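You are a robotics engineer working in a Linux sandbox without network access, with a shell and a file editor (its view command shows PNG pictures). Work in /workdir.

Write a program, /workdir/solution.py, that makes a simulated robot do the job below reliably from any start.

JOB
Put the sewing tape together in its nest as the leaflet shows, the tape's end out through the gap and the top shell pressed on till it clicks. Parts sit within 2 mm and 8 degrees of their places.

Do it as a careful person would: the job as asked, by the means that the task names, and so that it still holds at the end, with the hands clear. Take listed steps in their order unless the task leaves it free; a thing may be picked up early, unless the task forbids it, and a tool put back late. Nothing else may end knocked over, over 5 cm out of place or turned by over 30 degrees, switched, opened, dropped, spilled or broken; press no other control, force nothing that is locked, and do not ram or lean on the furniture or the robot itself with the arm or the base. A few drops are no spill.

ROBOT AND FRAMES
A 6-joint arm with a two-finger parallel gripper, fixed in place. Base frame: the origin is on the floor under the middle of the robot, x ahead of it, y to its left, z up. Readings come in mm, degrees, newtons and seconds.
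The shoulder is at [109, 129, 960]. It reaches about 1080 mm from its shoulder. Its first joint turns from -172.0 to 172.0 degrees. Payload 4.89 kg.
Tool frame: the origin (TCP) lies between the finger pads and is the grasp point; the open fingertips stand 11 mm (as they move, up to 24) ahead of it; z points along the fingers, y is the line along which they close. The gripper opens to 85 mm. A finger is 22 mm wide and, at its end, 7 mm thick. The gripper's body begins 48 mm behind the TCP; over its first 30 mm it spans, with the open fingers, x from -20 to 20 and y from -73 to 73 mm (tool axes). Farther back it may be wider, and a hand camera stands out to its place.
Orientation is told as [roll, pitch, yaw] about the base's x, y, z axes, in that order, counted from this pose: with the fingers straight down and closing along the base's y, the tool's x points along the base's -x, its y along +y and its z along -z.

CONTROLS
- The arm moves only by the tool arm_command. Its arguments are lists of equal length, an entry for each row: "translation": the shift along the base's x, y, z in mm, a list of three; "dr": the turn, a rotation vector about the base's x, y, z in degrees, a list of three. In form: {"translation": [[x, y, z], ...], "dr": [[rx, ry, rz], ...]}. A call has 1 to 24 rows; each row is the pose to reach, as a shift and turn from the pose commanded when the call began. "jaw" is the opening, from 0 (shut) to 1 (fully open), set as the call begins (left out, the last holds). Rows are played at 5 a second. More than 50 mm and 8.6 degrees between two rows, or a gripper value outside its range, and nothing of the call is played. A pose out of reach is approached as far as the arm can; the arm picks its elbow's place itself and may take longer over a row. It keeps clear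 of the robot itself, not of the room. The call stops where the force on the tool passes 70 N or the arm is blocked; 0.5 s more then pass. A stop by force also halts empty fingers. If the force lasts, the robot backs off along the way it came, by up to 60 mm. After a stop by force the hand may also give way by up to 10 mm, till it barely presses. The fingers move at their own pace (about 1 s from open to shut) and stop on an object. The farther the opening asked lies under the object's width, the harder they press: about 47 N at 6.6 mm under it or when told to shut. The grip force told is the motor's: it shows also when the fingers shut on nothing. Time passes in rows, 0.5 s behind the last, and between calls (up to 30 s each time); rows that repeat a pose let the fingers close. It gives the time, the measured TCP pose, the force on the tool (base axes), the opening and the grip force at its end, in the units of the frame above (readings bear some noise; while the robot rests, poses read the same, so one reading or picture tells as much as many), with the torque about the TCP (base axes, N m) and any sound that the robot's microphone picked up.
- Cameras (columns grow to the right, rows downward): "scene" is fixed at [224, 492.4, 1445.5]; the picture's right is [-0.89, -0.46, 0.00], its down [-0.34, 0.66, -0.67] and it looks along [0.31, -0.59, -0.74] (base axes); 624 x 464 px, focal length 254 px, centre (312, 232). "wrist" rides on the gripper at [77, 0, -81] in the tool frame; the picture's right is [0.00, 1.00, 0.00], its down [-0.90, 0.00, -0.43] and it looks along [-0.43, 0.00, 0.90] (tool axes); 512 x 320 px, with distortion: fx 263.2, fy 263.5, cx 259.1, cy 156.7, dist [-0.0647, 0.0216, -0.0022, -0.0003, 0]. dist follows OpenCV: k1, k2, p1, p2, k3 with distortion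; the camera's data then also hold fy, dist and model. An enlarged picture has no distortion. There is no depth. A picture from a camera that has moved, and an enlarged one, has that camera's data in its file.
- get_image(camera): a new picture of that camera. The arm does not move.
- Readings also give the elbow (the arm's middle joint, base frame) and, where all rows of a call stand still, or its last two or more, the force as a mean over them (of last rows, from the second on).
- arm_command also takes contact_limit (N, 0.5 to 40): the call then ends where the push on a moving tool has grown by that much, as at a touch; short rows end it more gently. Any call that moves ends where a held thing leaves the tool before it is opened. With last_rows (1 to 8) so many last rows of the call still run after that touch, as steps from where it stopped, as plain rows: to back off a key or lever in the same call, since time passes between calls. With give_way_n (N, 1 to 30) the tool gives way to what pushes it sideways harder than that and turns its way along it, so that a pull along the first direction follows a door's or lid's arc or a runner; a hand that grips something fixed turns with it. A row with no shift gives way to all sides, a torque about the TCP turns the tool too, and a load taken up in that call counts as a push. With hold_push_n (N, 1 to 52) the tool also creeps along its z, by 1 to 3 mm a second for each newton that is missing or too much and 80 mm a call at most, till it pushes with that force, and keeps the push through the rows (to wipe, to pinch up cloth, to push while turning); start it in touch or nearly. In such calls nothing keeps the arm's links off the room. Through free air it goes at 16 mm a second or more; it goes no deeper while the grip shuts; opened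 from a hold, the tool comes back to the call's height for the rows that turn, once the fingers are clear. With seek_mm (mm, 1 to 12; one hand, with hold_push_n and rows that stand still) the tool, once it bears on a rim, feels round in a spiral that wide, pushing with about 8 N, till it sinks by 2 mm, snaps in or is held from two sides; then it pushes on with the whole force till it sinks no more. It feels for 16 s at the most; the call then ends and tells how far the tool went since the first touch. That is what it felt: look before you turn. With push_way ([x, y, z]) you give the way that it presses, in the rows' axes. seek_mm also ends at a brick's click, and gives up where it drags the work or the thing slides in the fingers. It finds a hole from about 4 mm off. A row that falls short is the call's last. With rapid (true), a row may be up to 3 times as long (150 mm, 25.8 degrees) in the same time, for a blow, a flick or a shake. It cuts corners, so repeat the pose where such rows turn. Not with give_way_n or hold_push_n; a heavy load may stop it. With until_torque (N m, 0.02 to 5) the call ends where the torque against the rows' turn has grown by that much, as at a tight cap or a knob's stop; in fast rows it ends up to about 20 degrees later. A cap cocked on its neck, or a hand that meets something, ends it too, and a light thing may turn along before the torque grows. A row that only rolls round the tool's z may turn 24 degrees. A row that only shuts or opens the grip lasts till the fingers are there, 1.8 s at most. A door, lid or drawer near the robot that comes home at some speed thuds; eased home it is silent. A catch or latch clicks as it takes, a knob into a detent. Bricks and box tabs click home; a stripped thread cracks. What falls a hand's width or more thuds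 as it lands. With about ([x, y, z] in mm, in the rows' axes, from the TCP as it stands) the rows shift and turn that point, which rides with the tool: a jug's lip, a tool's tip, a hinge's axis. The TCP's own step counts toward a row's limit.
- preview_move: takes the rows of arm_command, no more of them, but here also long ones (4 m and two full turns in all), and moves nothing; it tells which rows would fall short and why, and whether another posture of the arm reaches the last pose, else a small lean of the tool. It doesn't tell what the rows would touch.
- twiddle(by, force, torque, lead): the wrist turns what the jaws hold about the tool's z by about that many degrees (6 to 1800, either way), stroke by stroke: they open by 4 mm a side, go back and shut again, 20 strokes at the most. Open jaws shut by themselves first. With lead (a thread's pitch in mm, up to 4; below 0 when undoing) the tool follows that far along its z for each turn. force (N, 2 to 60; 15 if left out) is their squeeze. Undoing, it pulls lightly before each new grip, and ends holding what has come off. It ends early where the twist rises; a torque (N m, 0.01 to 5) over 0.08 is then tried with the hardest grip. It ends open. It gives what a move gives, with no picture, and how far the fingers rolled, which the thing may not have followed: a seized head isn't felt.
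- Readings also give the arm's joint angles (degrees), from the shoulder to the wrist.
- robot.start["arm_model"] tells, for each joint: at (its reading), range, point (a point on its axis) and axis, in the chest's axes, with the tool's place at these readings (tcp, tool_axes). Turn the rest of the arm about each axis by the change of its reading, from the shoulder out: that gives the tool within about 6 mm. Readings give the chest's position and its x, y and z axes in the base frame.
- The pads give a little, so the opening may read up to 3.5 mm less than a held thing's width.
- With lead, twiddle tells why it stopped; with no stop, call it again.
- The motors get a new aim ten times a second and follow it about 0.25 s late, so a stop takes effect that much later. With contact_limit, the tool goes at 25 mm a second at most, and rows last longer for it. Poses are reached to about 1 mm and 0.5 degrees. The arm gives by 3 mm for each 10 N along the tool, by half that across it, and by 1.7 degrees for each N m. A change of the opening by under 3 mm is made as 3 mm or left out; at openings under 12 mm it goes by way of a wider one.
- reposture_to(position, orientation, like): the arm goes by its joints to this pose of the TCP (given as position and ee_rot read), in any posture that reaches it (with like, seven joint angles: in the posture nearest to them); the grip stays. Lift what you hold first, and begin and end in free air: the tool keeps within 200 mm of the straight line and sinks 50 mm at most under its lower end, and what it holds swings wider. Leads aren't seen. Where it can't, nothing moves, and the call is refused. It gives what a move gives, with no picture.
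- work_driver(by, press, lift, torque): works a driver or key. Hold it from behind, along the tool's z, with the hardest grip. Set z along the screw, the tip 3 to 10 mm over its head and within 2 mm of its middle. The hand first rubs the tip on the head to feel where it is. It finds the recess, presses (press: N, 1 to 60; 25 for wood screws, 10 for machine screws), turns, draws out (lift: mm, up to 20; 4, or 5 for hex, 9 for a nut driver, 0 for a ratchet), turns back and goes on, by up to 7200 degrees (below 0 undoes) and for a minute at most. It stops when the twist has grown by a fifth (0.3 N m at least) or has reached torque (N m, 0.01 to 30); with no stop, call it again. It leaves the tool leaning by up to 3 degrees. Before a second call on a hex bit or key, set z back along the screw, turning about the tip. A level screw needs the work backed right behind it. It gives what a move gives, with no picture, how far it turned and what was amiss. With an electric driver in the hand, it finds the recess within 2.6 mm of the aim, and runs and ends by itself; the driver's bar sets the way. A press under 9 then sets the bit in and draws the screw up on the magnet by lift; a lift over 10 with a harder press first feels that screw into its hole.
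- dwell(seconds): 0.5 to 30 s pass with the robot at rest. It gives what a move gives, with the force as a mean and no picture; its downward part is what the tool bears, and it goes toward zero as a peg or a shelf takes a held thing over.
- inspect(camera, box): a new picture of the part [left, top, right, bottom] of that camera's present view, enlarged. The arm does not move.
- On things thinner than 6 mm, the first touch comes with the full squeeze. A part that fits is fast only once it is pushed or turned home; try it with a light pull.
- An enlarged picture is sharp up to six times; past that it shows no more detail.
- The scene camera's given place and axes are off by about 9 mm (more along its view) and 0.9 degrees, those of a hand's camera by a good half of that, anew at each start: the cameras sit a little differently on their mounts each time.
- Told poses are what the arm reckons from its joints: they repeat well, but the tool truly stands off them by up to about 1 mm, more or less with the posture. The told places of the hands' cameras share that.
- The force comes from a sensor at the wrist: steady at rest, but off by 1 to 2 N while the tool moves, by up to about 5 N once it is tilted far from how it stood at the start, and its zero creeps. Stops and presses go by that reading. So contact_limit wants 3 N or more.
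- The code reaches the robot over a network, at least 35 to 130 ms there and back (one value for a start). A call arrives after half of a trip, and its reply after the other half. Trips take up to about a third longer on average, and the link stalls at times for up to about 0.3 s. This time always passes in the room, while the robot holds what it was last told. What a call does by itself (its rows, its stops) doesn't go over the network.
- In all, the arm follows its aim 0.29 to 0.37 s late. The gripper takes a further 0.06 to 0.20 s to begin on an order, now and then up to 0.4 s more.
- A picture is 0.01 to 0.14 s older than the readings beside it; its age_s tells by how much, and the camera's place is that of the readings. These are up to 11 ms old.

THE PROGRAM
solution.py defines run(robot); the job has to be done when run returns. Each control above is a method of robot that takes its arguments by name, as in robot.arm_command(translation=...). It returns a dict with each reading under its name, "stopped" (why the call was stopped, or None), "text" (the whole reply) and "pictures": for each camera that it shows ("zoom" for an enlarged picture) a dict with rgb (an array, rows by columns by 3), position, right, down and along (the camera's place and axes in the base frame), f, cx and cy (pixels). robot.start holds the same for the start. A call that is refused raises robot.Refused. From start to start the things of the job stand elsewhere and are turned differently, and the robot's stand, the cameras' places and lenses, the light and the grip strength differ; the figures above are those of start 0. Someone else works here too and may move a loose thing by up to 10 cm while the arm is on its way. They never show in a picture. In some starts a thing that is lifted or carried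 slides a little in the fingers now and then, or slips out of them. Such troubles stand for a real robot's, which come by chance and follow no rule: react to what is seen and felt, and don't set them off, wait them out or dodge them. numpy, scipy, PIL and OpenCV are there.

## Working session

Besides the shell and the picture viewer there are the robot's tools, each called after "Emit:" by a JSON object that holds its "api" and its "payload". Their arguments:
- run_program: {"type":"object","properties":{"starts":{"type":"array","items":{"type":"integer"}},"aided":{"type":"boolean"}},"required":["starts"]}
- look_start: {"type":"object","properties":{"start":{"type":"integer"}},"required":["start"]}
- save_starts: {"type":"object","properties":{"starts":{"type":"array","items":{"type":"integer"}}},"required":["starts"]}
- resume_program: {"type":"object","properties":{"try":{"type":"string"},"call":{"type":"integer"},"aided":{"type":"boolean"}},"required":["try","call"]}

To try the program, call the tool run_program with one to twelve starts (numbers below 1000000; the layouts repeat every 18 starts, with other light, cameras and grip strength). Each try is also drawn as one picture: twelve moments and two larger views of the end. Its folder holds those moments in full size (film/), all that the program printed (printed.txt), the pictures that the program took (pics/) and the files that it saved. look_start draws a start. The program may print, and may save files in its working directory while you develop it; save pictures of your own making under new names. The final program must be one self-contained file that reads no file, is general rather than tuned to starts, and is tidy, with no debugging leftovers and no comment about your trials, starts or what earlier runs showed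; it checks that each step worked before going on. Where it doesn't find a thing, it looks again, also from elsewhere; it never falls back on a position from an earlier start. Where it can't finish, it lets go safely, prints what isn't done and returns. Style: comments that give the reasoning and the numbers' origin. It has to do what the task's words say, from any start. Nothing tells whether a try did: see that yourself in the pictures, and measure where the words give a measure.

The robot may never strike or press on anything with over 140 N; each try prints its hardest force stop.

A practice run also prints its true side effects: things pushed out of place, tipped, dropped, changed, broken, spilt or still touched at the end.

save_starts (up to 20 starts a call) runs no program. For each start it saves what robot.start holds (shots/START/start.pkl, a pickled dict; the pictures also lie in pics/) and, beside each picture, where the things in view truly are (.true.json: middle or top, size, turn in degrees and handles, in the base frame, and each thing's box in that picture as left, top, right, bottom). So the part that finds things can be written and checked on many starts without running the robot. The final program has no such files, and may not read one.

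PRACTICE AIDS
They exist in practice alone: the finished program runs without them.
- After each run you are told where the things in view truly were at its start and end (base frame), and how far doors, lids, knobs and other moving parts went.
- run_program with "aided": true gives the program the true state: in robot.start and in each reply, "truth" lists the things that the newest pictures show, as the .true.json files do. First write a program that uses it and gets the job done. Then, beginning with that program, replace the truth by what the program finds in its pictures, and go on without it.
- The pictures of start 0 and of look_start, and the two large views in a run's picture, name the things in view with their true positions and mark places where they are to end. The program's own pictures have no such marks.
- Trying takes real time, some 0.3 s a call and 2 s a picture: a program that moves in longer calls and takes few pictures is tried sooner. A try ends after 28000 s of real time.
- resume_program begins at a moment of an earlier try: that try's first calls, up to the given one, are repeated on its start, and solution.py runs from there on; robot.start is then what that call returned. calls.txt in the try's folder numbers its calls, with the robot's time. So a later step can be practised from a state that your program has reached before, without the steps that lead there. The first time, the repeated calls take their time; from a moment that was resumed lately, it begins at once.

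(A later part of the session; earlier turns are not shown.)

```bash
cd /workdir && cat src/c_*.py src/f_*.py src/g_*.py
```

```text
# ---------------------------------------------------------------- the arm

FINGERS_DOWN = np.diag([-1.0, 1.0, -1.0, 1.0])
FULL_OPENING = 85.0
REACH = 810.0   # from the shoulder to the wrist; the stretched arm spans 817
TOUCH = 3.5     # N: just above the force reading's error in motion


def tool_pose(yaw, lean=0.0, position=(0, 0, 0)):
    """The tool turned by yaw and leaning about its closing line; a positive
    lean raises the camera."""
    return pose(position) @ spin(yaw) @ pitch(lean) @ FINGERS_DOWN


def fingertip(gap):
    """How far the fingertips stand ahead of the TCP: they swing on links of 57 mm.
    The numbers fit the heights at which they touch a flat top."""
    return 10.8 + 57.15 * (np.sqrt(1 - (gap / 114.3 - 0.095) ** 2) - 0.7615)


def hand_boxes(gap):
    """The hand as boxes (low and high corners) in the tool frame, from side views."""
    tip, half = fingertip(gap), gap / 2
    finger = [((-11, half, tip - 38), (11, half + 7.3, tip)),           # pad
              ((-8, half, tip - 40), (8, half + 13.5, tip - 6)),        # its backing
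              ((-15, half, tip - 60), (15, half + 33, tip - 30))]       # links
    other = [((lo[0], -hi[1], lo[2]), (hi[0], -lo[1], hi[2])) for lo, hi in finger]
    rest = [((-20, -75, -100), (20, 75, -45)),                          # palm
            ((-40, -40, -200), (40, 40, -92)),                          # body
            ((-60, -60, -300), (60, 60, -190)),                         # wrist
            ((35, -18, -122), (100, 18, -76)),                          # camera
            ((-56, -18, -122), (-30, 18, -76))]                         # box opposite it
    return np.array(finger + other + rest, float)


def box_corners(boxes):
    picks = np.array([(i, j, k) for i in (0, 1) for j in (0, 1) for k in (0, 1)])
    return boxes[:, picks, np.arange(3)]


def posture(tool):
    """The first joint, the last joint and the wrist's place (out and up from the
    shoulder) at a tool pose. The lengths are those of the robot's arm model."""
    wrist = tool[:3, 3] - 242 * tool[:3, 2] - (60, 0, 960)
    first = heading(wrist) - np.degrees(np.arcsin(134 / max(np.hypot(*wrist[:2]), 134)))
    link = np.cross(tool[:3, 2], direction(first + 90))
    link /= np.linalg.norm(link)
    wrist = wrist - 100 * link
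    last = heading((-link @ tool[:3, 0], link @ tool[:3, 1]))
    return first, last, (wrist @ direction(first), wrist[2])


def stretch(tool):
    return np.hypot(*posture(tool)[2])


def reachable(tool):
    """The last joint ends at 175 degrees. The wrist has to stay well above the
    fingers, or it would meet the bench."""
    _, last, (out, up) = posture(tool)
    return np.hypot(out, up) < REACH and abs(last) < 166 and 960 + up > tool[2, 3] + 80


def yaw_and_lean(tool):
    """The tool's orientation as a yaw, on the side that the last joint can turn
    through, followed by a rotation vector that is level."""
    x, y, z, w = Rotation.from_matrix((tool @ FINGERS_DOWN)[:3, :3]).as_quat()
    first, last, _ = posture(tool)
    yaw = first - last + wrap(2 * np.degrees(np.arctan2(z, w)) - first + last)
    return np.r_[yaw, rotation_vector(spin(-yaw) @ tool @ FINGERS_DOWN)]


def path(start, goal, step, turn_step=8.0):
    """Poses that lead from start to goal in a straight line."""
    a, b = yaw_and_lean(start), yaw_and_lean(goal)
    shift = goal[:3, 3] - start[:3, 3]
    count = int(max(np.linalg.norm(shift) / step, np.linalg.norm(b - a) / turn_step)) + 1
    poses = []
    for share in np.arange(1, count + 1) / count:
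        angles = a + (b - a) * share
        poses.append(pose(start[:3, 3] + shift * share) @ spin(angles[0])
                     @ pose(turn=angles[1:]) @ FINGERS_DOWN)
    return poses


def route(start, goal, step):
    """Like path, but where the straight way leaves the arm's reach, the hand does its
    turning nearer to the robot: within 740 mm it reaches at any lean that is used."""
    poses = path(start, goal, step)
    if max(map(stretch, poses)) < max(stretch(start), stretch(goal), REACH) + 2:
        return poses
    near = np.minimum(min(start[:3, 3], goal[:3, 3], key=lambda point: point[0]), (740, np.inf, np.inf))
    before, after = (shifted(tool, near - tool[:3, 3]) for tool in (start, goal))
    return path(start, before, step) + path(before, after, step) + path(after, goal, step)


def blend(a, b, share):
    """The pose that lies this share of the way from a to b."""
    result = pose(turn=share * rotation_vector(b @ inverse(a))) @ a
    result[:3, 3] = a[:3, 3] + share * (b[:3, 3] - a[:3, 3])
    return result


class Arm:
    """Moves the tool to poses in the base frame and keeps the last readings.
    tool is the measured pose, aim the commanded one that the rows count from."""

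    def __init__(self, robot):
        self.robot = robot
        self.read(robot.start)
        self.aim = self.tool

    def read(self, reply):
        self.tool = pose(reply['position'])
        self.tool[:3, :3] = Rotation.from_euler('xyz', reply['ee_rot'], degrees=True).as_matrix()
        self.tool = self.tool @ FINGERS_DOWN
        self.force = np.array(reply['ft_force'], float)
        self.gap, self.squeeze = reply['finger_gap'], reply['finger_force']
        self.heard = str(reply.get('heard') or '')
        return reply['stopped'] or ('the pose is out of reach' if 'out of reach' in reply['text'] else None)

    def play(self, poses, **options):
        """Run through the poses; returns why the arm stopped early, or None."""
        for first in range(0, len(poses), 24):
            rows, start = poses[first:first + 24], self.aim
            stopped = self.read(self.robot.arm_command(
                translation=[(row[:3, 3] - start[:3, 3]).tolist() for row in rows],
                dr=[rotation_vector(row @ inverse(start)).tolist() for row in rows], **options))
            self.aim = rows[-1]
            if stopped:
                self.aim = self.tool
                if 'as far along' in stopped:
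                    # A touch leaves the aim on the line of the rows.
                    line = rows[-1][:3, 3] - start[:3, 3]
                    self.aim = blend(start, rows[-1], (self.tool - start)[:3, 3] @ line / (line @ line))
                return stopped
        if np.linalg.norm(self.force) < 2:
            # Joint friction scatters the reading by 0.5 mm, so it corrects the aim only in part.
            self.aim = blend(self.aim, self.tool, 0.25)
        return None

    def move(self, goal, step=30.0, **options):
        return self.play(path(self.aim, goal, step) + [goal], **options)

    def shift(self, shift, step=30.0, **options):
        return self.move(shifted(self.aim, shift), step, **options)

    def nudge(self, shift):
        """A small step; the still rows behind it give a mean of the force."""
        return self.play([shifted(self.aim, shift)] * 4)

    def feel(self, shift, limit=TOUCH, step=1.0):
        """Go along a line to its end, or until the force has grown by limit."""
        return self.play(path(self.aim, shifted(self.aim, shift), step), contact_limit=limit)

    def grip(self, gap):
        """Set the opening; the still rows give the fingers time for their stroke."""
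        rows = 4 + int(abs(gap - self.gap) / 15)
        return self.play([self.aim] * rows, jaw=float(np.clip(gap / FULL_OPENING, 0, 1)))

    def rest(self, seconds=0.5):
        return self.read(self.robot.dwell(seconds=seconds))


# ---------------------------------------------------------------- the hand camera

class Eye:
    """The hand camera. error is its true pose in the frame that is told of it."""

    def __init__(self, robot, arm):
        self.robot, self.arm = robot, arm
        self.lens = robot.start['pictures']['wrist']
        self.mounts = [inverse(arm.tool) @ camera_frame(self.lens)]
        self.error = np.eye(4)
        self.doubt = 7.0    # how far the fingers may be from where a picture should show them

    @property
    def mount(self):
        """The camera's true pose in the tool frame; readings are averaged."""
        last = self.mounts[-1]
        changes = [inverse(last) @ m for m in self.mounts[1:] or self.mounts]
        mean = pose(np.mean([c[:3, 3] for c in changes], 0),
                    np.mean([rotation_vector(c) for c in changes], 0))
        return last @ mean @ self.error

    def zoom(self, point, size):
        """An enlarged view, about size mm high, round a point."""
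        arm, lens = self.arm, self.lens
        arm.rest()
        x, y, depth = transform(inverse(arm.tool @ self.mount), point)
        radius2 = (x * x + y * y) / depth ** 2
        focal = lens['f'] * (1 + lens['dist'][0] * radius2 + lens['dist'][1] * radius2 ** 2)
        full = np.array(lens['rgb'].shape[1::-1]) / 2
        # Past six times an enlargement shows nothing more.
        half = full * np.clip(size / 2 * focal / depth / full[1], 1 / 6, 1)
        middle = np.clip(np.array([x, y]) / depth * focal + (lens['cx'], lens['cy']), half, 2 * full - half)
        box = [int(round(edge)) for edge in np.r_[middle - half, middle + half]]
        picture = self.robot.inspect(camera='wrist', box=box)['pictures']['zoom']
        self.mounts.append(inverse(arm.tool) @ camera_frame(picture))
        view = View(picture, self.error)
        fingers = hand_boxes(arm.gap)[:6] + np.array([[-self.doubt], [self.doubt]])
        for corners in transform(arm.tool, box_corners(fingers)):
            view.hide(corners)
        return view

    def in_hand(self, point, size):
        """A view for measuring from the tool, free of the noise in the readings."""
        view = self.zoom(point, size)
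        view.camera = self.arm.tool @ self.mount
        return view

    def pose_for(self, point, yaw, lean, distance, ray=11.5):
        """The tool pose at which the camera sees the point from this distance, on
        a ray that is ray degrees off the tool's z: above the fingers in the picture."""
        tool = tool_pose(yaw, lean)
        sight = self.mount[:3, 3] + distance * transform(pitch(-ray), UP)
        return shifted(tool, point - transform(tool, sight))

    def calibrate(self, views, frames, top):
        """Find the camera's error and the nest's pose from views at several yaws.
        Turning shows the camera's level offset; the plate's height (top), which
        was felt, gives the rest. Returns the nest's pose and the misfit in mm."""
        edges = [find_edges(v, NEST_OUTLINE, f, 0.6) for v, f in zip(views, frames)]
        start = pose(np.r_[frames[-1][:2, 3], top]) @ spin(heading(frames[-1][:3, 0]))

        def nest(x):
            return shifted(start @ spin(x[8]), (x[6], x[7], 0))

        def errors(x):
            error = pose(x[:3], x[3:6])
            misses = [misfit(v, e, nest(x), v.told @ error) for v, e in zip(views, edges)]
            return np.concatenate(misses) - x[9]

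        # The unknowns: the camera's shift and turn, the nest's level shift and turn, and the
        # blur's margin. The mount is known to be off by about 5 mm and half a degree.
        x = least_squares(lambda x: np.r_[errors(x), x[:3] / 25, x[3:6] / 2.5], np.zeros(10),
                          loss='soft_l1', f_scale=0.3).x
        self.error, self.doubt = pose(x[:3], x[3:6]), 0.7
        return nest(x), float(np.median(np.abs(errors(x))))


# ---------------------------------------------------------------- getting about on the bench

def clearance(tool, gap, obstacles):
    """The least distance from the hand to points on the tops of other things.
    Points under the hand's lowest corner are passed over."""
    boxes = hand_boxes(gap)
    lowest = transform(tool, box_corners(boxes))[..., 2].min()
    points = transform(inverse(tool), obstacles[obstacles[:, 2] > lowest - 0.2])
    points = points[(np.abs(points[:, :2]) < 125).all(1)][:, None]
    outside = np.maximum(np.maximum(boxes[:, 0] - points, points - boxes[:, 1]), 0)
    return float(np.sqrt((outside ** 2).sum(2).min(initial=1e4)))


class Bench:
    """What is known of the bench: where things are and what is in the way."""

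    def __init__(self):
        self.height = 730.0     # a usual bench; it is measured at the nest
        self.nest = None
        self.leaflet = np.zeros((0, 3))     # points on its face
        self.wood = np.zeros((0, 3))
        self.places = {}        # the last known pose of each part
        self.seated = []

    def points(self, part):
        return transform(self.places[part], part.surface())

    def other_parts(self, without=None):
        return [self.points(part) for part in self.places if part is not without]

    def surface(self, without=None):
        """Points on the tops of all known things."""
        nest = [] if self.nest is None else [transform(self.nest, NEST_SURFACE)]
        return np.vstack([self.leaflet, self.wood] + nest + self.other_parts(without))

    def tall_things(self):
        return np.vstack([self.leaflet, self.wood[self.wood[:, 2] > self.height + 2 * PLATE_HEIGHT]])

    def stack_top(self):
        """The height of the highest point that a part has to pass on its way in."""
        return self.nest[2, 3] + max([3.9] + [part.seat + part.height for part in self.seated])

    def safe_height(self):
        """The height that clears all low things; before the survey, the leaflet too."""
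        if self.nest is None:
            return self.height + 280
        tops = [points[:, 2].max() for points in self.other_parts()]
        return max([self.height + 30, self.stack_top()] + tops) + 8

    def at_seat(self, part, frame):
        """Whether a pose is as near to the part's seat as the hand lets go of it."""
        return np.linalg.norm(frame[:3, 3] - self.nest[:3, 3] - UP * part.seat) < 4.5

    def loose(self):
        return [part for part in self.places if part not in self.seated]

    def gap(self, part, frame):
        """The level distance from the nearest point of a part to the origin of a frame."""
        return np.hypot(*(self.points(part) - frame[:3, 3]).T[:2]).min()


class Traveller:
    """Takes the hand, and what it holds, from place to place."""

    def __init__(self, robot):
        self.arm = Arm(robot)
        self.eye = Eye(robot, self.arm)
        self.bench = Bench()
        self.held = None        # the part in the hand
        self.hold = None        # its pose in the tool frame

    def lowest(self, tool, gap=None):
        """The height of the lowest point of the hand and of what it holds."""
        points = box_corners(hand_boxes(self.arm.gap if gap is None else gap)).reshape(-1, 3)
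        if self.held:
            points = np.vstack([points, transform(self.hold, self.held.surface())])
        return transform(tool, points)[:, 2].min()

    def turn_to(self, tool):
        """By how many degrees the hand has to turn to reach this pose."""
        return np.linalg.norm(yaw_and_lean(tool) - yaw_and_lean(self.arm.tool))

    def check_grip(self, stopped=None):
        """Fingers that have lost their part reach the opening asked and stop pressing."""
        if self.held and (self.arm.squeeze < 3 or 'left the tool' in (stopped or '')):
            part, self.held = self.held, None
            self.bench.places[part] = pose(np.r_[(self.arm.tool @ self.hold)[:2, 3], self.bench.height])
            raise Trouble(f'the {part.name} slipped out of the fingers')

    def check(self, stopped):
        self.check_grip(stopped)
        if stopped:
            raise Trouble(f'the arm stopped: {stopped}')

    def travel(self, goal):
        """Go up, across at a height that clears the bench's things, and down."""
        def raised(tool):
            return shifted(tool, UP * max(0.0, height - self.lowest(tool)))

        obstacles = self.bench.tall_things()
        for height in self.bench.safe_height() + np.arange(0, 300, 25):
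            start, end = raised(self.arm.aim), raised(goal)
            across = [raised(tool) for tool in route(start, end, 16 if self.held else 35)]
            if all(clearance(tool, self.arm.gap, obstacles) > 8 for tool in across):
                break
        self.check(self.arm.play(path(self.arm.aim, start, 15) + across + path(end, goal, 15) + [goal]))

    def lower(self, depth, limit=TOUCH, step=1.0):
        """Go straight down by depth or until the force has grown by limit; tells which."""
        stopped = self.arm.feel(-UP * depth, limit, step)
        self.check_grip(stopped)
        return bool(stopped)

    def retreat(self, shift):
        """Back off from a thing. As the last touch of the fingers goes, the arm may take
        that for a lost part and stop once on its way."""
        goal = shifted(self.arm.aim, shift)
        if self.arm.move(goal, 4.0):
            self.check(self.arm.move(goal, 4.0))

    def aim_camera(self, point, distance, yaws=None, ray=11.5, lean=11.5):
        """Bring the camera before a point, as near to the wished distance and lean as
        reach and room allow. Where lean and ray are equal, it looks straight down."""
        now = yaw_and_lean(self.arm.tool)[0]
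        yaws = now + np.arange(-180, 180, 15) if yaws is None else yaws
        options = [(abs(yaw - now) / 200 + abs(other - lean) / 8 + extra / 30, yaw, other, distance + extra)
                   for yaw in yaws for other in (11.5, 0, 22, -12, 33, -24, 44) for extra in (0, 35, 80, 160)]
        obstacles = self.bench.surface()
        for _, *option in sorted(options):
            tool = self.eye.pose_for(point, *option, ray)
            # There must also be room to set the fingers to any opening.
            if (reachable(tool) and self.lowest(tool, 0) > self.bench.height + 30
                    and min(clearance(tool, gap, obstacles) for gap in (0, FULL_OPENING)) > 8):
                return self.travel(tool)
        raise Trouble('there is no place to look from')

    def look(self, point, size, distance=150.0, **wishes):
        self.aim_camera(point, distance, **wishes)
        return self.eye.zoom(point, size)

    def feel_height(self, tool, gap, expected, doubt):
        """The height at which the fingertips, set to this opening over a level place
        (the tool's yaw and x, y), first touch something."""
        arm = self.arm
        if abs(arm.gap - gap) > 2:
            self.check(arm.shift(UP * max(0.0, expected + doubt + 12 - self.lowest(arm.aim))))
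            arm.grip(gap)
        start = shifted(tool, UP * (expected + doubt + fingertip(gap) - tool[2, 3]))
        if apart(start, arm.aim) < 20 and self.turn_to(start) < 20:
            self.check(arm.move(start))
        else:
            self.travel(start)
        self.lower(2 * doubt, step=min(doubt / 8, 2.0))
        return arm.tool[2, 3] - fingertip(arm.gap)
```

```bash
cd /workdir && cat src/h_*.py
```

```text
# ---------------------------------------------------------------- finding the nest and the parts

UPRIGHT = 6.0       # degrees: a smaller slant is within the error of a picture
COCKED = 30.0       # degrees: the most that a part slants by when it has caught on an edge
WORK_AREA = 400.0   # round the nest; farther off stand other jobs' things, which are not surveyed


class Finder(Traveller):
    """Surveys the bench, calibrates the camera and measures where the parts are."""

    def __init__(self, robot):
        super().__init__(robot)
        self.overview = []      # the views of the latest survey

    def survey(self, y, distance, near=430, far=1140):
        """Picture a strip of the bench in rows, each of three enlarged views side by side.
        The camera is on the far side of the hand, as far round as the last joint goes:
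        that way the arm holds it straight over most of the bench."""
        size, views = 0.49 * distance, []
        for x in np.arange(near, far, 0.73 * size):
            point = np.array([x, y, self.bench.height])
            try:
                self.aim_camera(point, distance, [148 + heading((640, y))])
            except Trouble:
                continue
            views += [self.eye.zoom(point + side * 0.95 * size * self.arm.tool[:3, 1], size)
                      for side in (-1, 0, 1)]
        return views

    def without_leaflet(self, views):
        """The leaflet shows the nest and the parts too, so it is left out."""
        views = [view.copy() for view in views]
        for view in views:
            view.hide(self.bench.leaflet)
        return views

    def learn_leaflet(self):
        """Find the leaflet in the survey, with the camera as it is now known."""
        for view in self.overview:
            view.camera = view.told @ self.eye.error
        face = find_leaflet(self.overview, self.bench.height)
        if face is not None:
            self.bench.leaflet = transform(face, LEAFLET_FACE)
        return self.without_leaflet(self.overview)

    def explore(self):
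        """Survey the bench from high above, find the nest and calibrate on it."""
        bench = self.bench
        for y in (200, 0, 400, 200):
            self.overview += self.survey(y, 390)
            views = self.learn_leaflet()
            bench.nest = find_nest(views, bench.height)
            if bench.nest is None:
                continue
            bench.wood = find_wood(views, bench.height, bench.nest)
            try:
                self.calibrate()
            except Trouble as trouble:
                print(f'{trouble}; looking for the nest again')
                continue
            bench.wood = find_wood(self.learn_leaflet(), bench.height, bench.nest)
            return
        raise GiveUp('the nest was not found')

    def calibrate(self):
        """Measure the camera's error and the nest's pose from four sides."""
        bench, views, frames = self.bench, [], []
        # Half of the views are from above, half are aslant like those of a held part.
        above, aslant = dict(distance=200.0), dict(distance=160.0, ray=32, lean=0)
        for yaw, wishes in ((140, aslant), (80, dict(distance=260.0)), (-40, aslant), (-100, above),
                            (-130, aslant), (0, above), (50, aslant), (150, above)):
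            view = self.look(bench.nest[:3, 3], 110, yaws=yaw + np.array([0, -15, 15, -30, 30]), **wishes)
            frame, match = recognise([view], NEST_OUTLINE, [bench.nest], 24, (-12, 0, 12), (1, 1, 5))
            if match > 0.6:
                views.append(view)
                frames.append(frame)
            if len(views) == 4:
                break
        else:
            raise Trouble('the nest does not show')
        bench.nest, _ = self.eye.calibrate(views, frames, np.mean([f[2, 3] for f in frames]))
        top = self.feel_plate()
        bench.nest, miss = self.eye.calibrate(views, frames, top)
        if miss > 0.4:
            raise Trouble('the views of the nest do not agree')
        bench.height = top - PLATE_HEIGHT
        self.overview += views

    def feel_plate(self):
        """The height of the nest's plate. A part may lie on it, so it is felt in several
        places until the two lowest agree."""
        heights = []
        for x, y in ((10, 0), (-12, 0), (0, 42), (0, -42), (38, 0)):
            place = tool_pose(heading(self.bench.nest[:3, 1]), 0, transform(self.bench.nest, (x, y, 0)))
            heights = sorted(heights + [self.feel_height(place, 0, self.bench.nest[2, 3], 24)])
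            self.arm.shift(UP * 24)
            if len(heights) > 1 and heights[1] - heights[0] < 1.0:
                return np.mean(heights[:2])
        raise Trouble('the nest\'s plate was not felt')

    def by_outline(self, part, views):
        """Places, as (score, position), where the views show something like the upright part.
        Those where a view may show some other known thing score lower."""
        bench, tall = self.bench, self.bench.tall_things()
        others = np.vstack([tall, tall * (1, 1, 0) + UP * bench.height, transform(bench.nest, NEST_FITTINGS)]
                           + bench.other_parts(part))
        found = sightings(self.without_leaflet(views), part, bench.height + PLATE_HEIGHT / 2)
        return [(score - 0.5 * (np.linalg.norm(np.cross(others - position, ray), axis=1).min() < 2), position)
                for score, position, ray in sorted(found, key=first_item, reverse=True)[:400]]

    def by_contrast(self, part, views):
        """Places, as (score, position), where something unknown lies on the bench."""
        bench, found = self.bench, []
        board = bench.wood[bench.wood[:, 2] < bench.height + 2 * PLATE_HEIGHT]
        for view in self.without_leaflet(views):
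            for top in [transform(bench.nest, NEST_SURFACE), board] + bench.other_parts(part):
                body = np.vstack([top, top * (1, 1, 0) + UP * bench.height])
                view.hide(np.vstack([body + margin for margin in level_shifts(3, 6)]))
            found += specks(view, bench.height + part.radius)
        return found

    def candidates(self, part, views, count):
        """The likeliest places of a part in these views, upright or fallen. Places far
        from the nest come last."""
        def best(found, number):
            places = [(score, pose(position)) for score, position in found]
            ranked = [(max(apart(place, nest) - 250, 0) / 1000 - score, place)
                      for score, place in places if apart(place, nest) < WORK_AREA]
            chosen = []
            for _, place in sorted(ranked, key=first_item):
                if len(chosen) < number and all(apart(place, other) > 12 for other in chosen):
                    chosen.append(place)
            return chosen

        nest = self.bench.nest
        upright = best(self.by_outline(part, views), count)
        yield from upright[:1]
        yield from best(self.by_contrast(part, views), 2)
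        yield from upright[1:]

    def guesses(self, part):
        """Places to look for a part: where it was last, round there as far as someone
        may have moved it (100 mm), then all over the bench, in ever finer pictures."""
        last = self.bench.places.get(part)
        if last is None:
            yield from self.candidates(part, self.overview, 4)
        else:
            x, y = last[:2, 3]
            yield last
            if self.bench.at_seat(part, last):      # it may have fallen over there
                yield pose((x, y, self.bench.height))
            yield from self.candidates(part, self.survey(y, 270, x - 100, x + 110), 5)
        middle = self.bench.nest[1, 3]
        self.overview = self.survey(middle, 390)
        yield from self.candidates(part, self.overview, 6)
        for side in (0, -230, 100):     # the leaflet stands on the left
            yield from self.candidates(part, self.survey(middle + side, 240), 6)

    def identify(self, part, guess):
        """Look closely where a part may be. Returns the view and the part's pose, or None.
        A part that does not seem to stand upright is also looked at aslant. One that was left
        in its seat can only be cocked; less of it has to show, as its height is felt next."""
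        bench, outline, level = self.bench, part.outline, levelled(guess)
        in_nest, at_seat = apart(guess, bench.nest) < TOP.radius, bench.at_seat(part, guess)
        if part is TOP and BUTTON in bench.seated and in_nest:
            outline = TOP_WALL      # the button fills its hole there; its print still tells it
        point = np.r_[guess[:2, 3], bench.height + PLATE_HEIGHT * in_nest]
        middle, size = np.r_[point[:2], max(part.middle(guess)[2], point[2])], part.span + 30
        upright, fallen = attitudes(part, (0,), point), attitudes(part, (12, 25) + part.tumbles, point)
        cocked = [turned_about(level, middle, angle * direction(yaw))
                  for angle in (6, 12, 18) for yaw in range(0, 360, 15)]
        views = [self.look(middle, size)]
        frame, match = max(recognise(views, outline, upright, 18, (0, 12, 24), (0.3, 0.3, 0)),
                           recognise(views, outline, [level], 3, (0,), (0.3, 0.3, 0), 0.8), key=match_of)
        if match < SURE:
            other, other_match = (recognise(views, outline, cocked, 3, (0,), (5, 5, 0), 2.4) if at_seat
                                  else recognise(views, outline, fallen, 18, (0, 16), (5, 5, 0)))
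            if max(match, other_match) < (TRACE if at_seat else FAINT):
                return None
            self.arm.grip(FULL_OPENING)     # the slanting view goes between the fingers
            # Of a drum or a spring on its side, one of the ends has to show.
            yaws = heading(other[:3, 2]) + np.array([0, 30, -30, 180, 150, -150])
            views.append(self.look(part.middle(frame if match > other_match else other), size,
                                   yaws=yaws if part in (DRUM, SPRING) else None, ray=32, lean=0))
            from_above = match
            frame, match = recognise(views, outline, [frame], 2, (0,), (1, 1, 0))
            # From above, a part that slants the opposite way looks nearly the same.
            opposite = turned_about(other, part.middle(other), 180 * views[0].sight(part.middle(other)))
            other, other_match = max((recognise(views, outline, [each], 2, (0,), (8, 8, 0))
                                      for each in (other, opposite)), key=match_of)
            if other_match > match + 0.1:
                frame, match = other, other_match
            # Aslant, a part's foot is often hidden, and nothing else looks like a wide part from above.
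            if part.wide and slant(frame) < UPRIGHT:
                match = max(match, from_above)
        # The drum's rim and bore can pass for the button or the spring.
        twin = part is not DRUM and DRUM in bench.loose() and apart(frame, bench.places[DRUM]) < 5
        sunk = transform(frame, part.surface())[:, 2].min() < bench.height - 6
        # Nothing else is green like the ring or coiled like the spring.
        unmistakable = part in (RING, SPRING) or at_seat and bench.at_seat(part, frame)
        if match < (FAINT if unmistakable else FAIR) or twin or sunk:
            return None
        if part is DRUM:
            frame = coil_end(views, frame)
        elif part.keyed:
            frame = key_angle(views[0], part, frame)
        return None if frame is None else (views[0], frame)

    def find(self, part):
        """Find a part and note its pose. Returns the view that shows it from above."""
        for guess in self.guesses(part):
            try:
                found = self.identify(part, guess)
            except Trouble:
                continue
            if found:
                view, frame = found
                self.bench.places[part] = frame
                return view
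        raise GiveUp(f'the {part.name} is nowhere to be seen')

    def confirm(self, part, first):
        """Look at a part again from where the tool is now. The first view fixed a ray on which
        it lies; this one tells where along that ray, and that it is still there. Returns
        whether the part rests flat on the bench or on the nest's plate."""
        bench, outline = self.bench, part.outline
        frame, leeway = bench.places[part], 3
        if slant(frame) < UPRIGHT:
            frame, leeway = levelled(frame), 0.01
        view = self.eye.in_hand(part.middle(frame), part.span)
        ray = first.sight(frame[:3, 3])
        shifts = np.vstack([level_shifts(1, 0.5) + ray * depth for depth in np.arange(-8, 8.1, 0.4)])
        frame, _ = search([first, view], outline, turns_of(outline, frame), shifts, 0.4)
        frame, _ = fit([first, view], outline, frame, (2, 2, 3, leeway, leeway, 0))
        if match_in(view, outline, frame) < TRACE:
            raise Trouble(f'the {part.name} is no longer where it was')
        foot = transform(frame, part.surface())[:, 2].min()
        support = min(bench.height, bench.nest[2, 3], key=lambda height: abs(height - foot))
        supported = abs(support - foot) < 2.5 and not UPRIGHT < slant(frame) < COCKED
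        bench.places[part] = shifted(frame, UP * (support - foot) * supported)
        return supported
```

```bash
cd /workdir && cat src/i_*.py
```

```text
# ---------------------------------------------------------------- picking up and putting down

SQUEEZE = 4.0       # the opening asked lies this far under a part's width: about 25 N
SLACK = 6.0         # the open fingers' room round a part that they are to take
RELEASE = 3.5       # the same on letting go: the least change that the gripper makes
PAD = 11.0          # half a finger's width
LEANS = (-20, 60)   # farther, the camera or the hand's body would meet the bench
LIFTS = (0, 0.6, 1.2, 1.8, 2.4)     # heights over its goal at which a part may be let go
STAND_OFF = 48.0    # this far beside its goal, a held part leaves the camera a free view of it


def beside(tool, rise):
    """The pose above and behind this one from which the goal is looked at."""
    return shifted(tool, UP * rise - STAND_OFF * direction(heading(tool[:3, 0])))


def grasps(part):
    """Ways to hold an upright part, as (cost, tool pose in the part's frame). The tool
    leans only for reach, and is set off along its pads only for room. A leaning pad
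    takes the part just inside its lowest corner."""
    tip, ways = fingertip(part.width), []
    for rank, tips in enumerate(part.tips):
        for offset in (0,) if part.wide else (0, 4, -4, 7.5, -7.5):
            ways.append((3 * rank + abs(offset) / 2, tool_pose(0, 0, (offset, 0, tips + tip))))
        for lean in (10, 18, 26, 32, 38):
            corner = transform(tool_pose(0, lean), (-PAD, 0, tip))
            inset = min(1.3 / np.tan(np.radians(lean)), 6.0) + 1
            ways.append((6 * rank + 8 + lean / 3, tool_pose(0, lean, (inset, 0, tips - 0.2) - corner)))
    return sorted(ways, key=first_item)


def give(excess):
    """The step (mm) that sheds this much force (N): a little under the arm's 3 mm per 10 N."""
    return np.clip(excess / 4, -2, 2)


def approachable(tool, rise=45.0):
    """Whether the arm reaches a pose, and the way down to it."""
    return reachable(tool) and reachable(shifted(tool, UP * rise))


def all_round(frame, step=15):
    return [frame @ spin(angle) for angle in range(0, 360, step)]


class Handler(Finder):
    """Picks parts up, stands them upright and puts them down."""

    def __init__(self, robot):
        super().__init__(robot)
        self.failed = []    # the grips that were tried since the last good one

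    def room(self, tool, part, slack, obstacles):
        """The hand's least distance to other things, shut on a part and open; 0 if the
        arm cannot get there from above."""
        if not approachable(tool):
            return 0.0
        if transform(tool, box_corners(hand_boxes(part.width)))[..., 2].min() < self.bench.height + 0.4:
            return 0.0
        return min(clearance(tool, gap, obstacles) for gap in (part.width, part.width + slack))

    def cost(self, tool, room):
        """Ranks tool poses: room counts most, then a level closing line, a last joint off its
        stop and a short turn. Where a grip has failed, something unseen may be in the way, so
        another closing line is better."""
        repeats = sum((tool[:3, 1] @ other[:3, 1]) ** 4 for other in self.failed if apart(tool, other) < 20)
        at_stop = abs(posture(tool)[1]) > 155
        return 12 / min(room, 12) + 9 * abs(tool[2, 1]) + 2 * at_stop + self.turn_to(tool) / 200 + 8 * repeats

    def landing(self, part, hold, goals, obstacles, lifts=LIFTS):
        """The best way to bring a held part to one of these poses, as (cost, goal), or None.
        Where the fingers would meet something first, the part is let go a little higher."""
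        tall = self.bench.tall_things()
        for lift in lifts:
            options = []
            for goal in goals:
                goal = shifted(goal, UP * lift)
                tool = goal @ inverse(hold)
                room, view = self.room(tool, part, RELEASE, obstacles), beside(tool, 30)
                if room > 0.3 and reachable(view) and clearance(view, part.width, tall) > 8:
                    options.append((self.cost(tool, room) + lift, goal))
            if options:
                return min(options, key=first_item)
        return None

    def plan_grasp(self, part, goals):
        """The tool pose to take an upright or cocked part with, so that it can then be
        brought to one of the goals; None if there is no such pose."""
        base, obstacles = self.bench.places[part], self.bench.surface(without=part)
        base = base if slant(base) > UPRIGHT else levelled(base)
        around = np.vstack([obstacles, transform(base, part.extra)])
        least, best = np.inf, None
        for cost, grasp in grasps(part):
            if cost + 2 >= least:
                break
            options = []
            for turned in all_round(base, 5):
                room = self.room(turned @ grasp, part, SLACK, around)
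                if room > 0.7:
                    options.append((cost + self.cost(turned @ grasp, room), turned @ grasp))
            # A round part can be turned as needed on the way, so its best grasp will do.
            # The last lift is kept in reserve for a grip that turns out lower than planned.
            for cost, tool in sorted(options, key=first_item)[:None if part.keyed else 1]:
                hold = inverse(tool) @ base
                landing = cost + 1 < least and self.landing(part, hold, goals, obstacles, LIFTS[:-1])
                if landing and cost + landing[0] < least:
                    least, best = cost + landing[0], tool
        return best

    def plan_righting(self, part):
        """The tool pose to take a fallen part with. The fingers close along the axis that
        it has to be turned about, and take it near the corner that will be their lowest.
        The lean is chosen so that the hand can then turn it far enough."""
        frame, obstacles = self.bench.places[part], self.bench.surface(without=part)
        frame = frame if slant(frame) < 165 else pose(frame[:3, 3]) @ pitch(180)
        contact = transform(frame, UP * part.tiers[0][1] / 2)
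        inset, width = min(5.0, 0.7 * part.radius), 2 * part.radius
        floor = max(self.bench.height, transform(frame, part.surface())[:, 2].min()) + 0.5
        away = heading(frame[:3, 2]) + 180
        options = []
        for yaw in range(0, 360, 15) if slant(frame) > 165 else (away, away + 180):
            for lean in (-20, 0, 15, 30):
                tool = tool_pose(yaw, lean)
                tool = shifted(tool, contact - transform(tool, (inset - PAD, 0, fingertip(width) - inset)))
                rise = max(0.0, floor - self.lowest(tool, width))
                tool = shifted(tool, UP * rise)
                room = min(clearance(tool, gap, obstacles) for gap in (width, width + SLACK))
                turn = lean - LEANS[0] if yaw == away + 180 and slant(frame) < 165 else LEANS[1] - lean
                left_over = max(slant(frame) - turn, 30)
                if rise < 0.65 * inset and room > 0.7 and approachable(tool):
                    options.append((self.cost(tool, room) + left_over + abs(lean) / 4, tool))
        return min(options, key=first_item)[1] if options else None

    def reach_down(self, part, tool, supported):
        """Lower the open fingers to the grasp. Where they can, they first feel for the top
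        that the part rests on. Returns how much higher than thought that top is."""
        arm, bench = self.arm, self.bench
        spare = self.lowest(tool) - bench.points(part)[:, 2].min()
        feel = supported and clearance(shifted(tool, UP * (0.5 - spare)), arm.gap, bench.surface(part)) > 0.7
        end = tool[2, 3] - spare * feel
        touched = self.lower(arm.aim[2, 3] - end + 4 * feel, step=1.5)
        error = (arm.tool[2, 3] - end) * touched
        if error > 2:
            raise Trouble(f'the fingers met something beside the {part.name}')
        if feel:
            self.check(arm.shift(UP * (tool[2, 3] + error - arm.aim[2, 3]), 2.0))
        return error * feel

    def plan(self, part, goals):
        return self.plan_righting(part) if goals is None else self.plan_grasp(part, goals)

    def pick(self, part, first, goals):
        """Take a part that the view first has just shown, so that it can be brought to
        one of the goals. Without goals, it is a fallen part that is to be righted."""
        arm, bench = self.arm, self.bench
        width = 2 * part.radius if goals is None else part.width

        def above(height):
            tool = self.plan(part, goals)
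            if tool is None:
                raise Trouble(f'there is no room to grip the {part.name}')
            top = bench.points(part)[:, 2].max()
            return tool, shifted(tool, UP * (top + height - self.lowest(tool)))

        arm.grip(width + SLACK)
        self.travel(above(22)[1])
        supported = self.confirm(part, first)
        tool, start = above(4)
        if self.turn_to(start) > 10:
            self.travel(start)
        else:
            self.check(arm.move(start))
        self.failed.append(tool)
        frame = shifted(bench.places[part], UP * self.reach_down(part, tool, supported))
        hold = inverse(arm.tool) @ frame
        hold[1, 3] -= transform(hold, UP * part.tiers[0][1] / 2)[1]     # the fingers centre it
        arm.grip(width - SQUEEZE)
        if arm.squeeze < 6 or arm.gap > width + 1.5:
            arm.grip(max(arm.gap, width) + SLACK)
            raise Trouble(f'the fingers did not close on the {part.name}')
        self.held, self.hold = part, hold
        del bench.places[part]
        # No part weighs as much as a newton, so a thing that resists is not one.
        if arm.feel(UP * 15, 15, 3.0) and arm.squeeze > 3:
            self.let_go(SLACK)
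            raise Trouble(f'what seemed to be the {part.name} does not lift')
        self.check_grip()
        self.failed.clear()

    def let_go(self, slack=RELEASE):
        """Open the fingers a little, note where the part is left and rise over it."""
        part = self.held
        self.bench.places[part] = self.arm.tool @ self.hold
        self.held = None
        self.arm.grip(max(self.arm.gap, part.width) + slack)
        self.retreat(UP * (part.height + 12))

    def put_down(self, goals):
        """Set the held part down on the bench in one of these poses."""
        landing = self.landing(self.held, self.hold, goals, self.bench.surface())
        if landing is None:
            raise Trouble(f'there is no room to put the {self.held.name} down')
        self.travel(shifted(landing[1], UP * 18) @ inverse(self.hold))
        self.lower(22, step=1.5)
        self.let_go(SLACK)

    def free_spots(self, part, near):
        """Places round the nest with room for a part and for the fingers, nearest first."""
        bench = self.bench
        obstacles = bench.surface(without=part)[:, :2]
        spots = [pose(np.r_[bench.nest[:2, 3], bench.height] + direction(angle) * radius)
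                 for angle in range(0, 360, 15) for radius in (100, 125, 150, 175)]
        options = []
        for spot in spots:
            room = np.linalg.norm(obstacles - spot[:2, 3], axis=1).min() - part.span / 2
            if room > 0 and reachable(tool_pose(0, 0, spot[:3, 3] + UP * 90)):
                options.append((apart(spot, near) + 10 * max(0.0, 25 - room), spot))
        if not options:
            raise GiveUp(f'there is no room to put the {part.name} down')
        return [spot for _, spot in sorted(options, key=first_item)]

    def roll_upright(self):
        """Drag a held part's rim over the bench under a push of 10 N. The rim sticks, so
        the part swivels between the pads, by some 50 degrees toward its foot."""
        arm = self.arm
        way, unloaded = -direction(heading((arm.tool @ self.hold)[:3, 2])), arm.force[2]
        for step in range(12):
            self.check(arm.nudge(1.3 * way * (step > 0) + UP * give(arm.force[2] - unloaded - 10)))

    def set_aside(self):
        """Put the held part on a free spot. One that was not upright is turned toward
        upright as far as the hand can lean; from under 50 degrees it falls onto its foot."""
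        part, arm, bench = self.held, self.arm, self.bench
        frame, obstacles = arm.aim @ self.hold, bench.surface()
        leans = np.r_[np.degrees(np.arcsin(arm.aim[2, 0])), np.arange(LEANS[0], LEANS[1] + 1, 2.5)]
        lean = min(leans, key=lambda angle: slant(tool_pose(0, angle) @ self.hold))
        steep = slant(tool_pose(0, lean) @ self.hold) > 50
        for spot in self.free_spots(part, frame):
            options = []
            for yaw in range(-180, 180, 15):
                tool = tool_pose(yaw, lean)
                tool = shifted(tool, spot[:3, 3] - part.middle(tool @ self.hold))
                tool = shifted(tool, UP * (bench.height - self.lowest(tool)))
                room = clearance(tool, arm.gap + SLACK, obstacles)
                # A leaning hand is easiest on the arm with the last joint near 45 degrees.
                strain = abs((abs(posture(tool)[1]) - 45) * lean) / 2000
                if room > 6 + 12 * steep and approachable(tool, 60):
                    options.append((self.cost(tool, room) + strain, tool))
            if options:
                self.travel(shifted(min(options, key=first_item)[1], UP * 18))
                self.lower(24, step=1.5)
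                if steep:
                    self.roll_upright()
                return self.let_go(SLACK)
        raise GiveUp(f'there is no room to put the {part.name} down')

    def move_aside(self, part):
        """Bring a part to a free spot near the nest, and nearer to upright if it has
        fallen. If it is hemmed in, its nearest neighbour is moved instead."""
        bench, hemmed = self.bench, []
        while True:
            first, frame = self.find(part), bench.places[part]
            spot = all_round(self.free_spots(part, frame)[0], 30)
            # A part that is only cocked can also be taken like an upright one; a narrow one best so.
            ways = [spot] * (slant(frame) < COCKED) + [None] * (slant(frame) > UPRIGHT)
            for goals in reversed(ways) if part.wide else ways:
                if self.plan(part, goals) is not None:
                    self.pick(part, first, goals)
                    return self.set_aside()
            hemmed.append(part)
            near = [other for other in bench.loose() if other not in hemmed and bench.gap(other, frame) < 60]
            if not near:
                raise Trouble(f'there is no room to grip the {hemmed[0].name}')
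            part = min(near, key=lambda other: bench.gap(other, frame))
```

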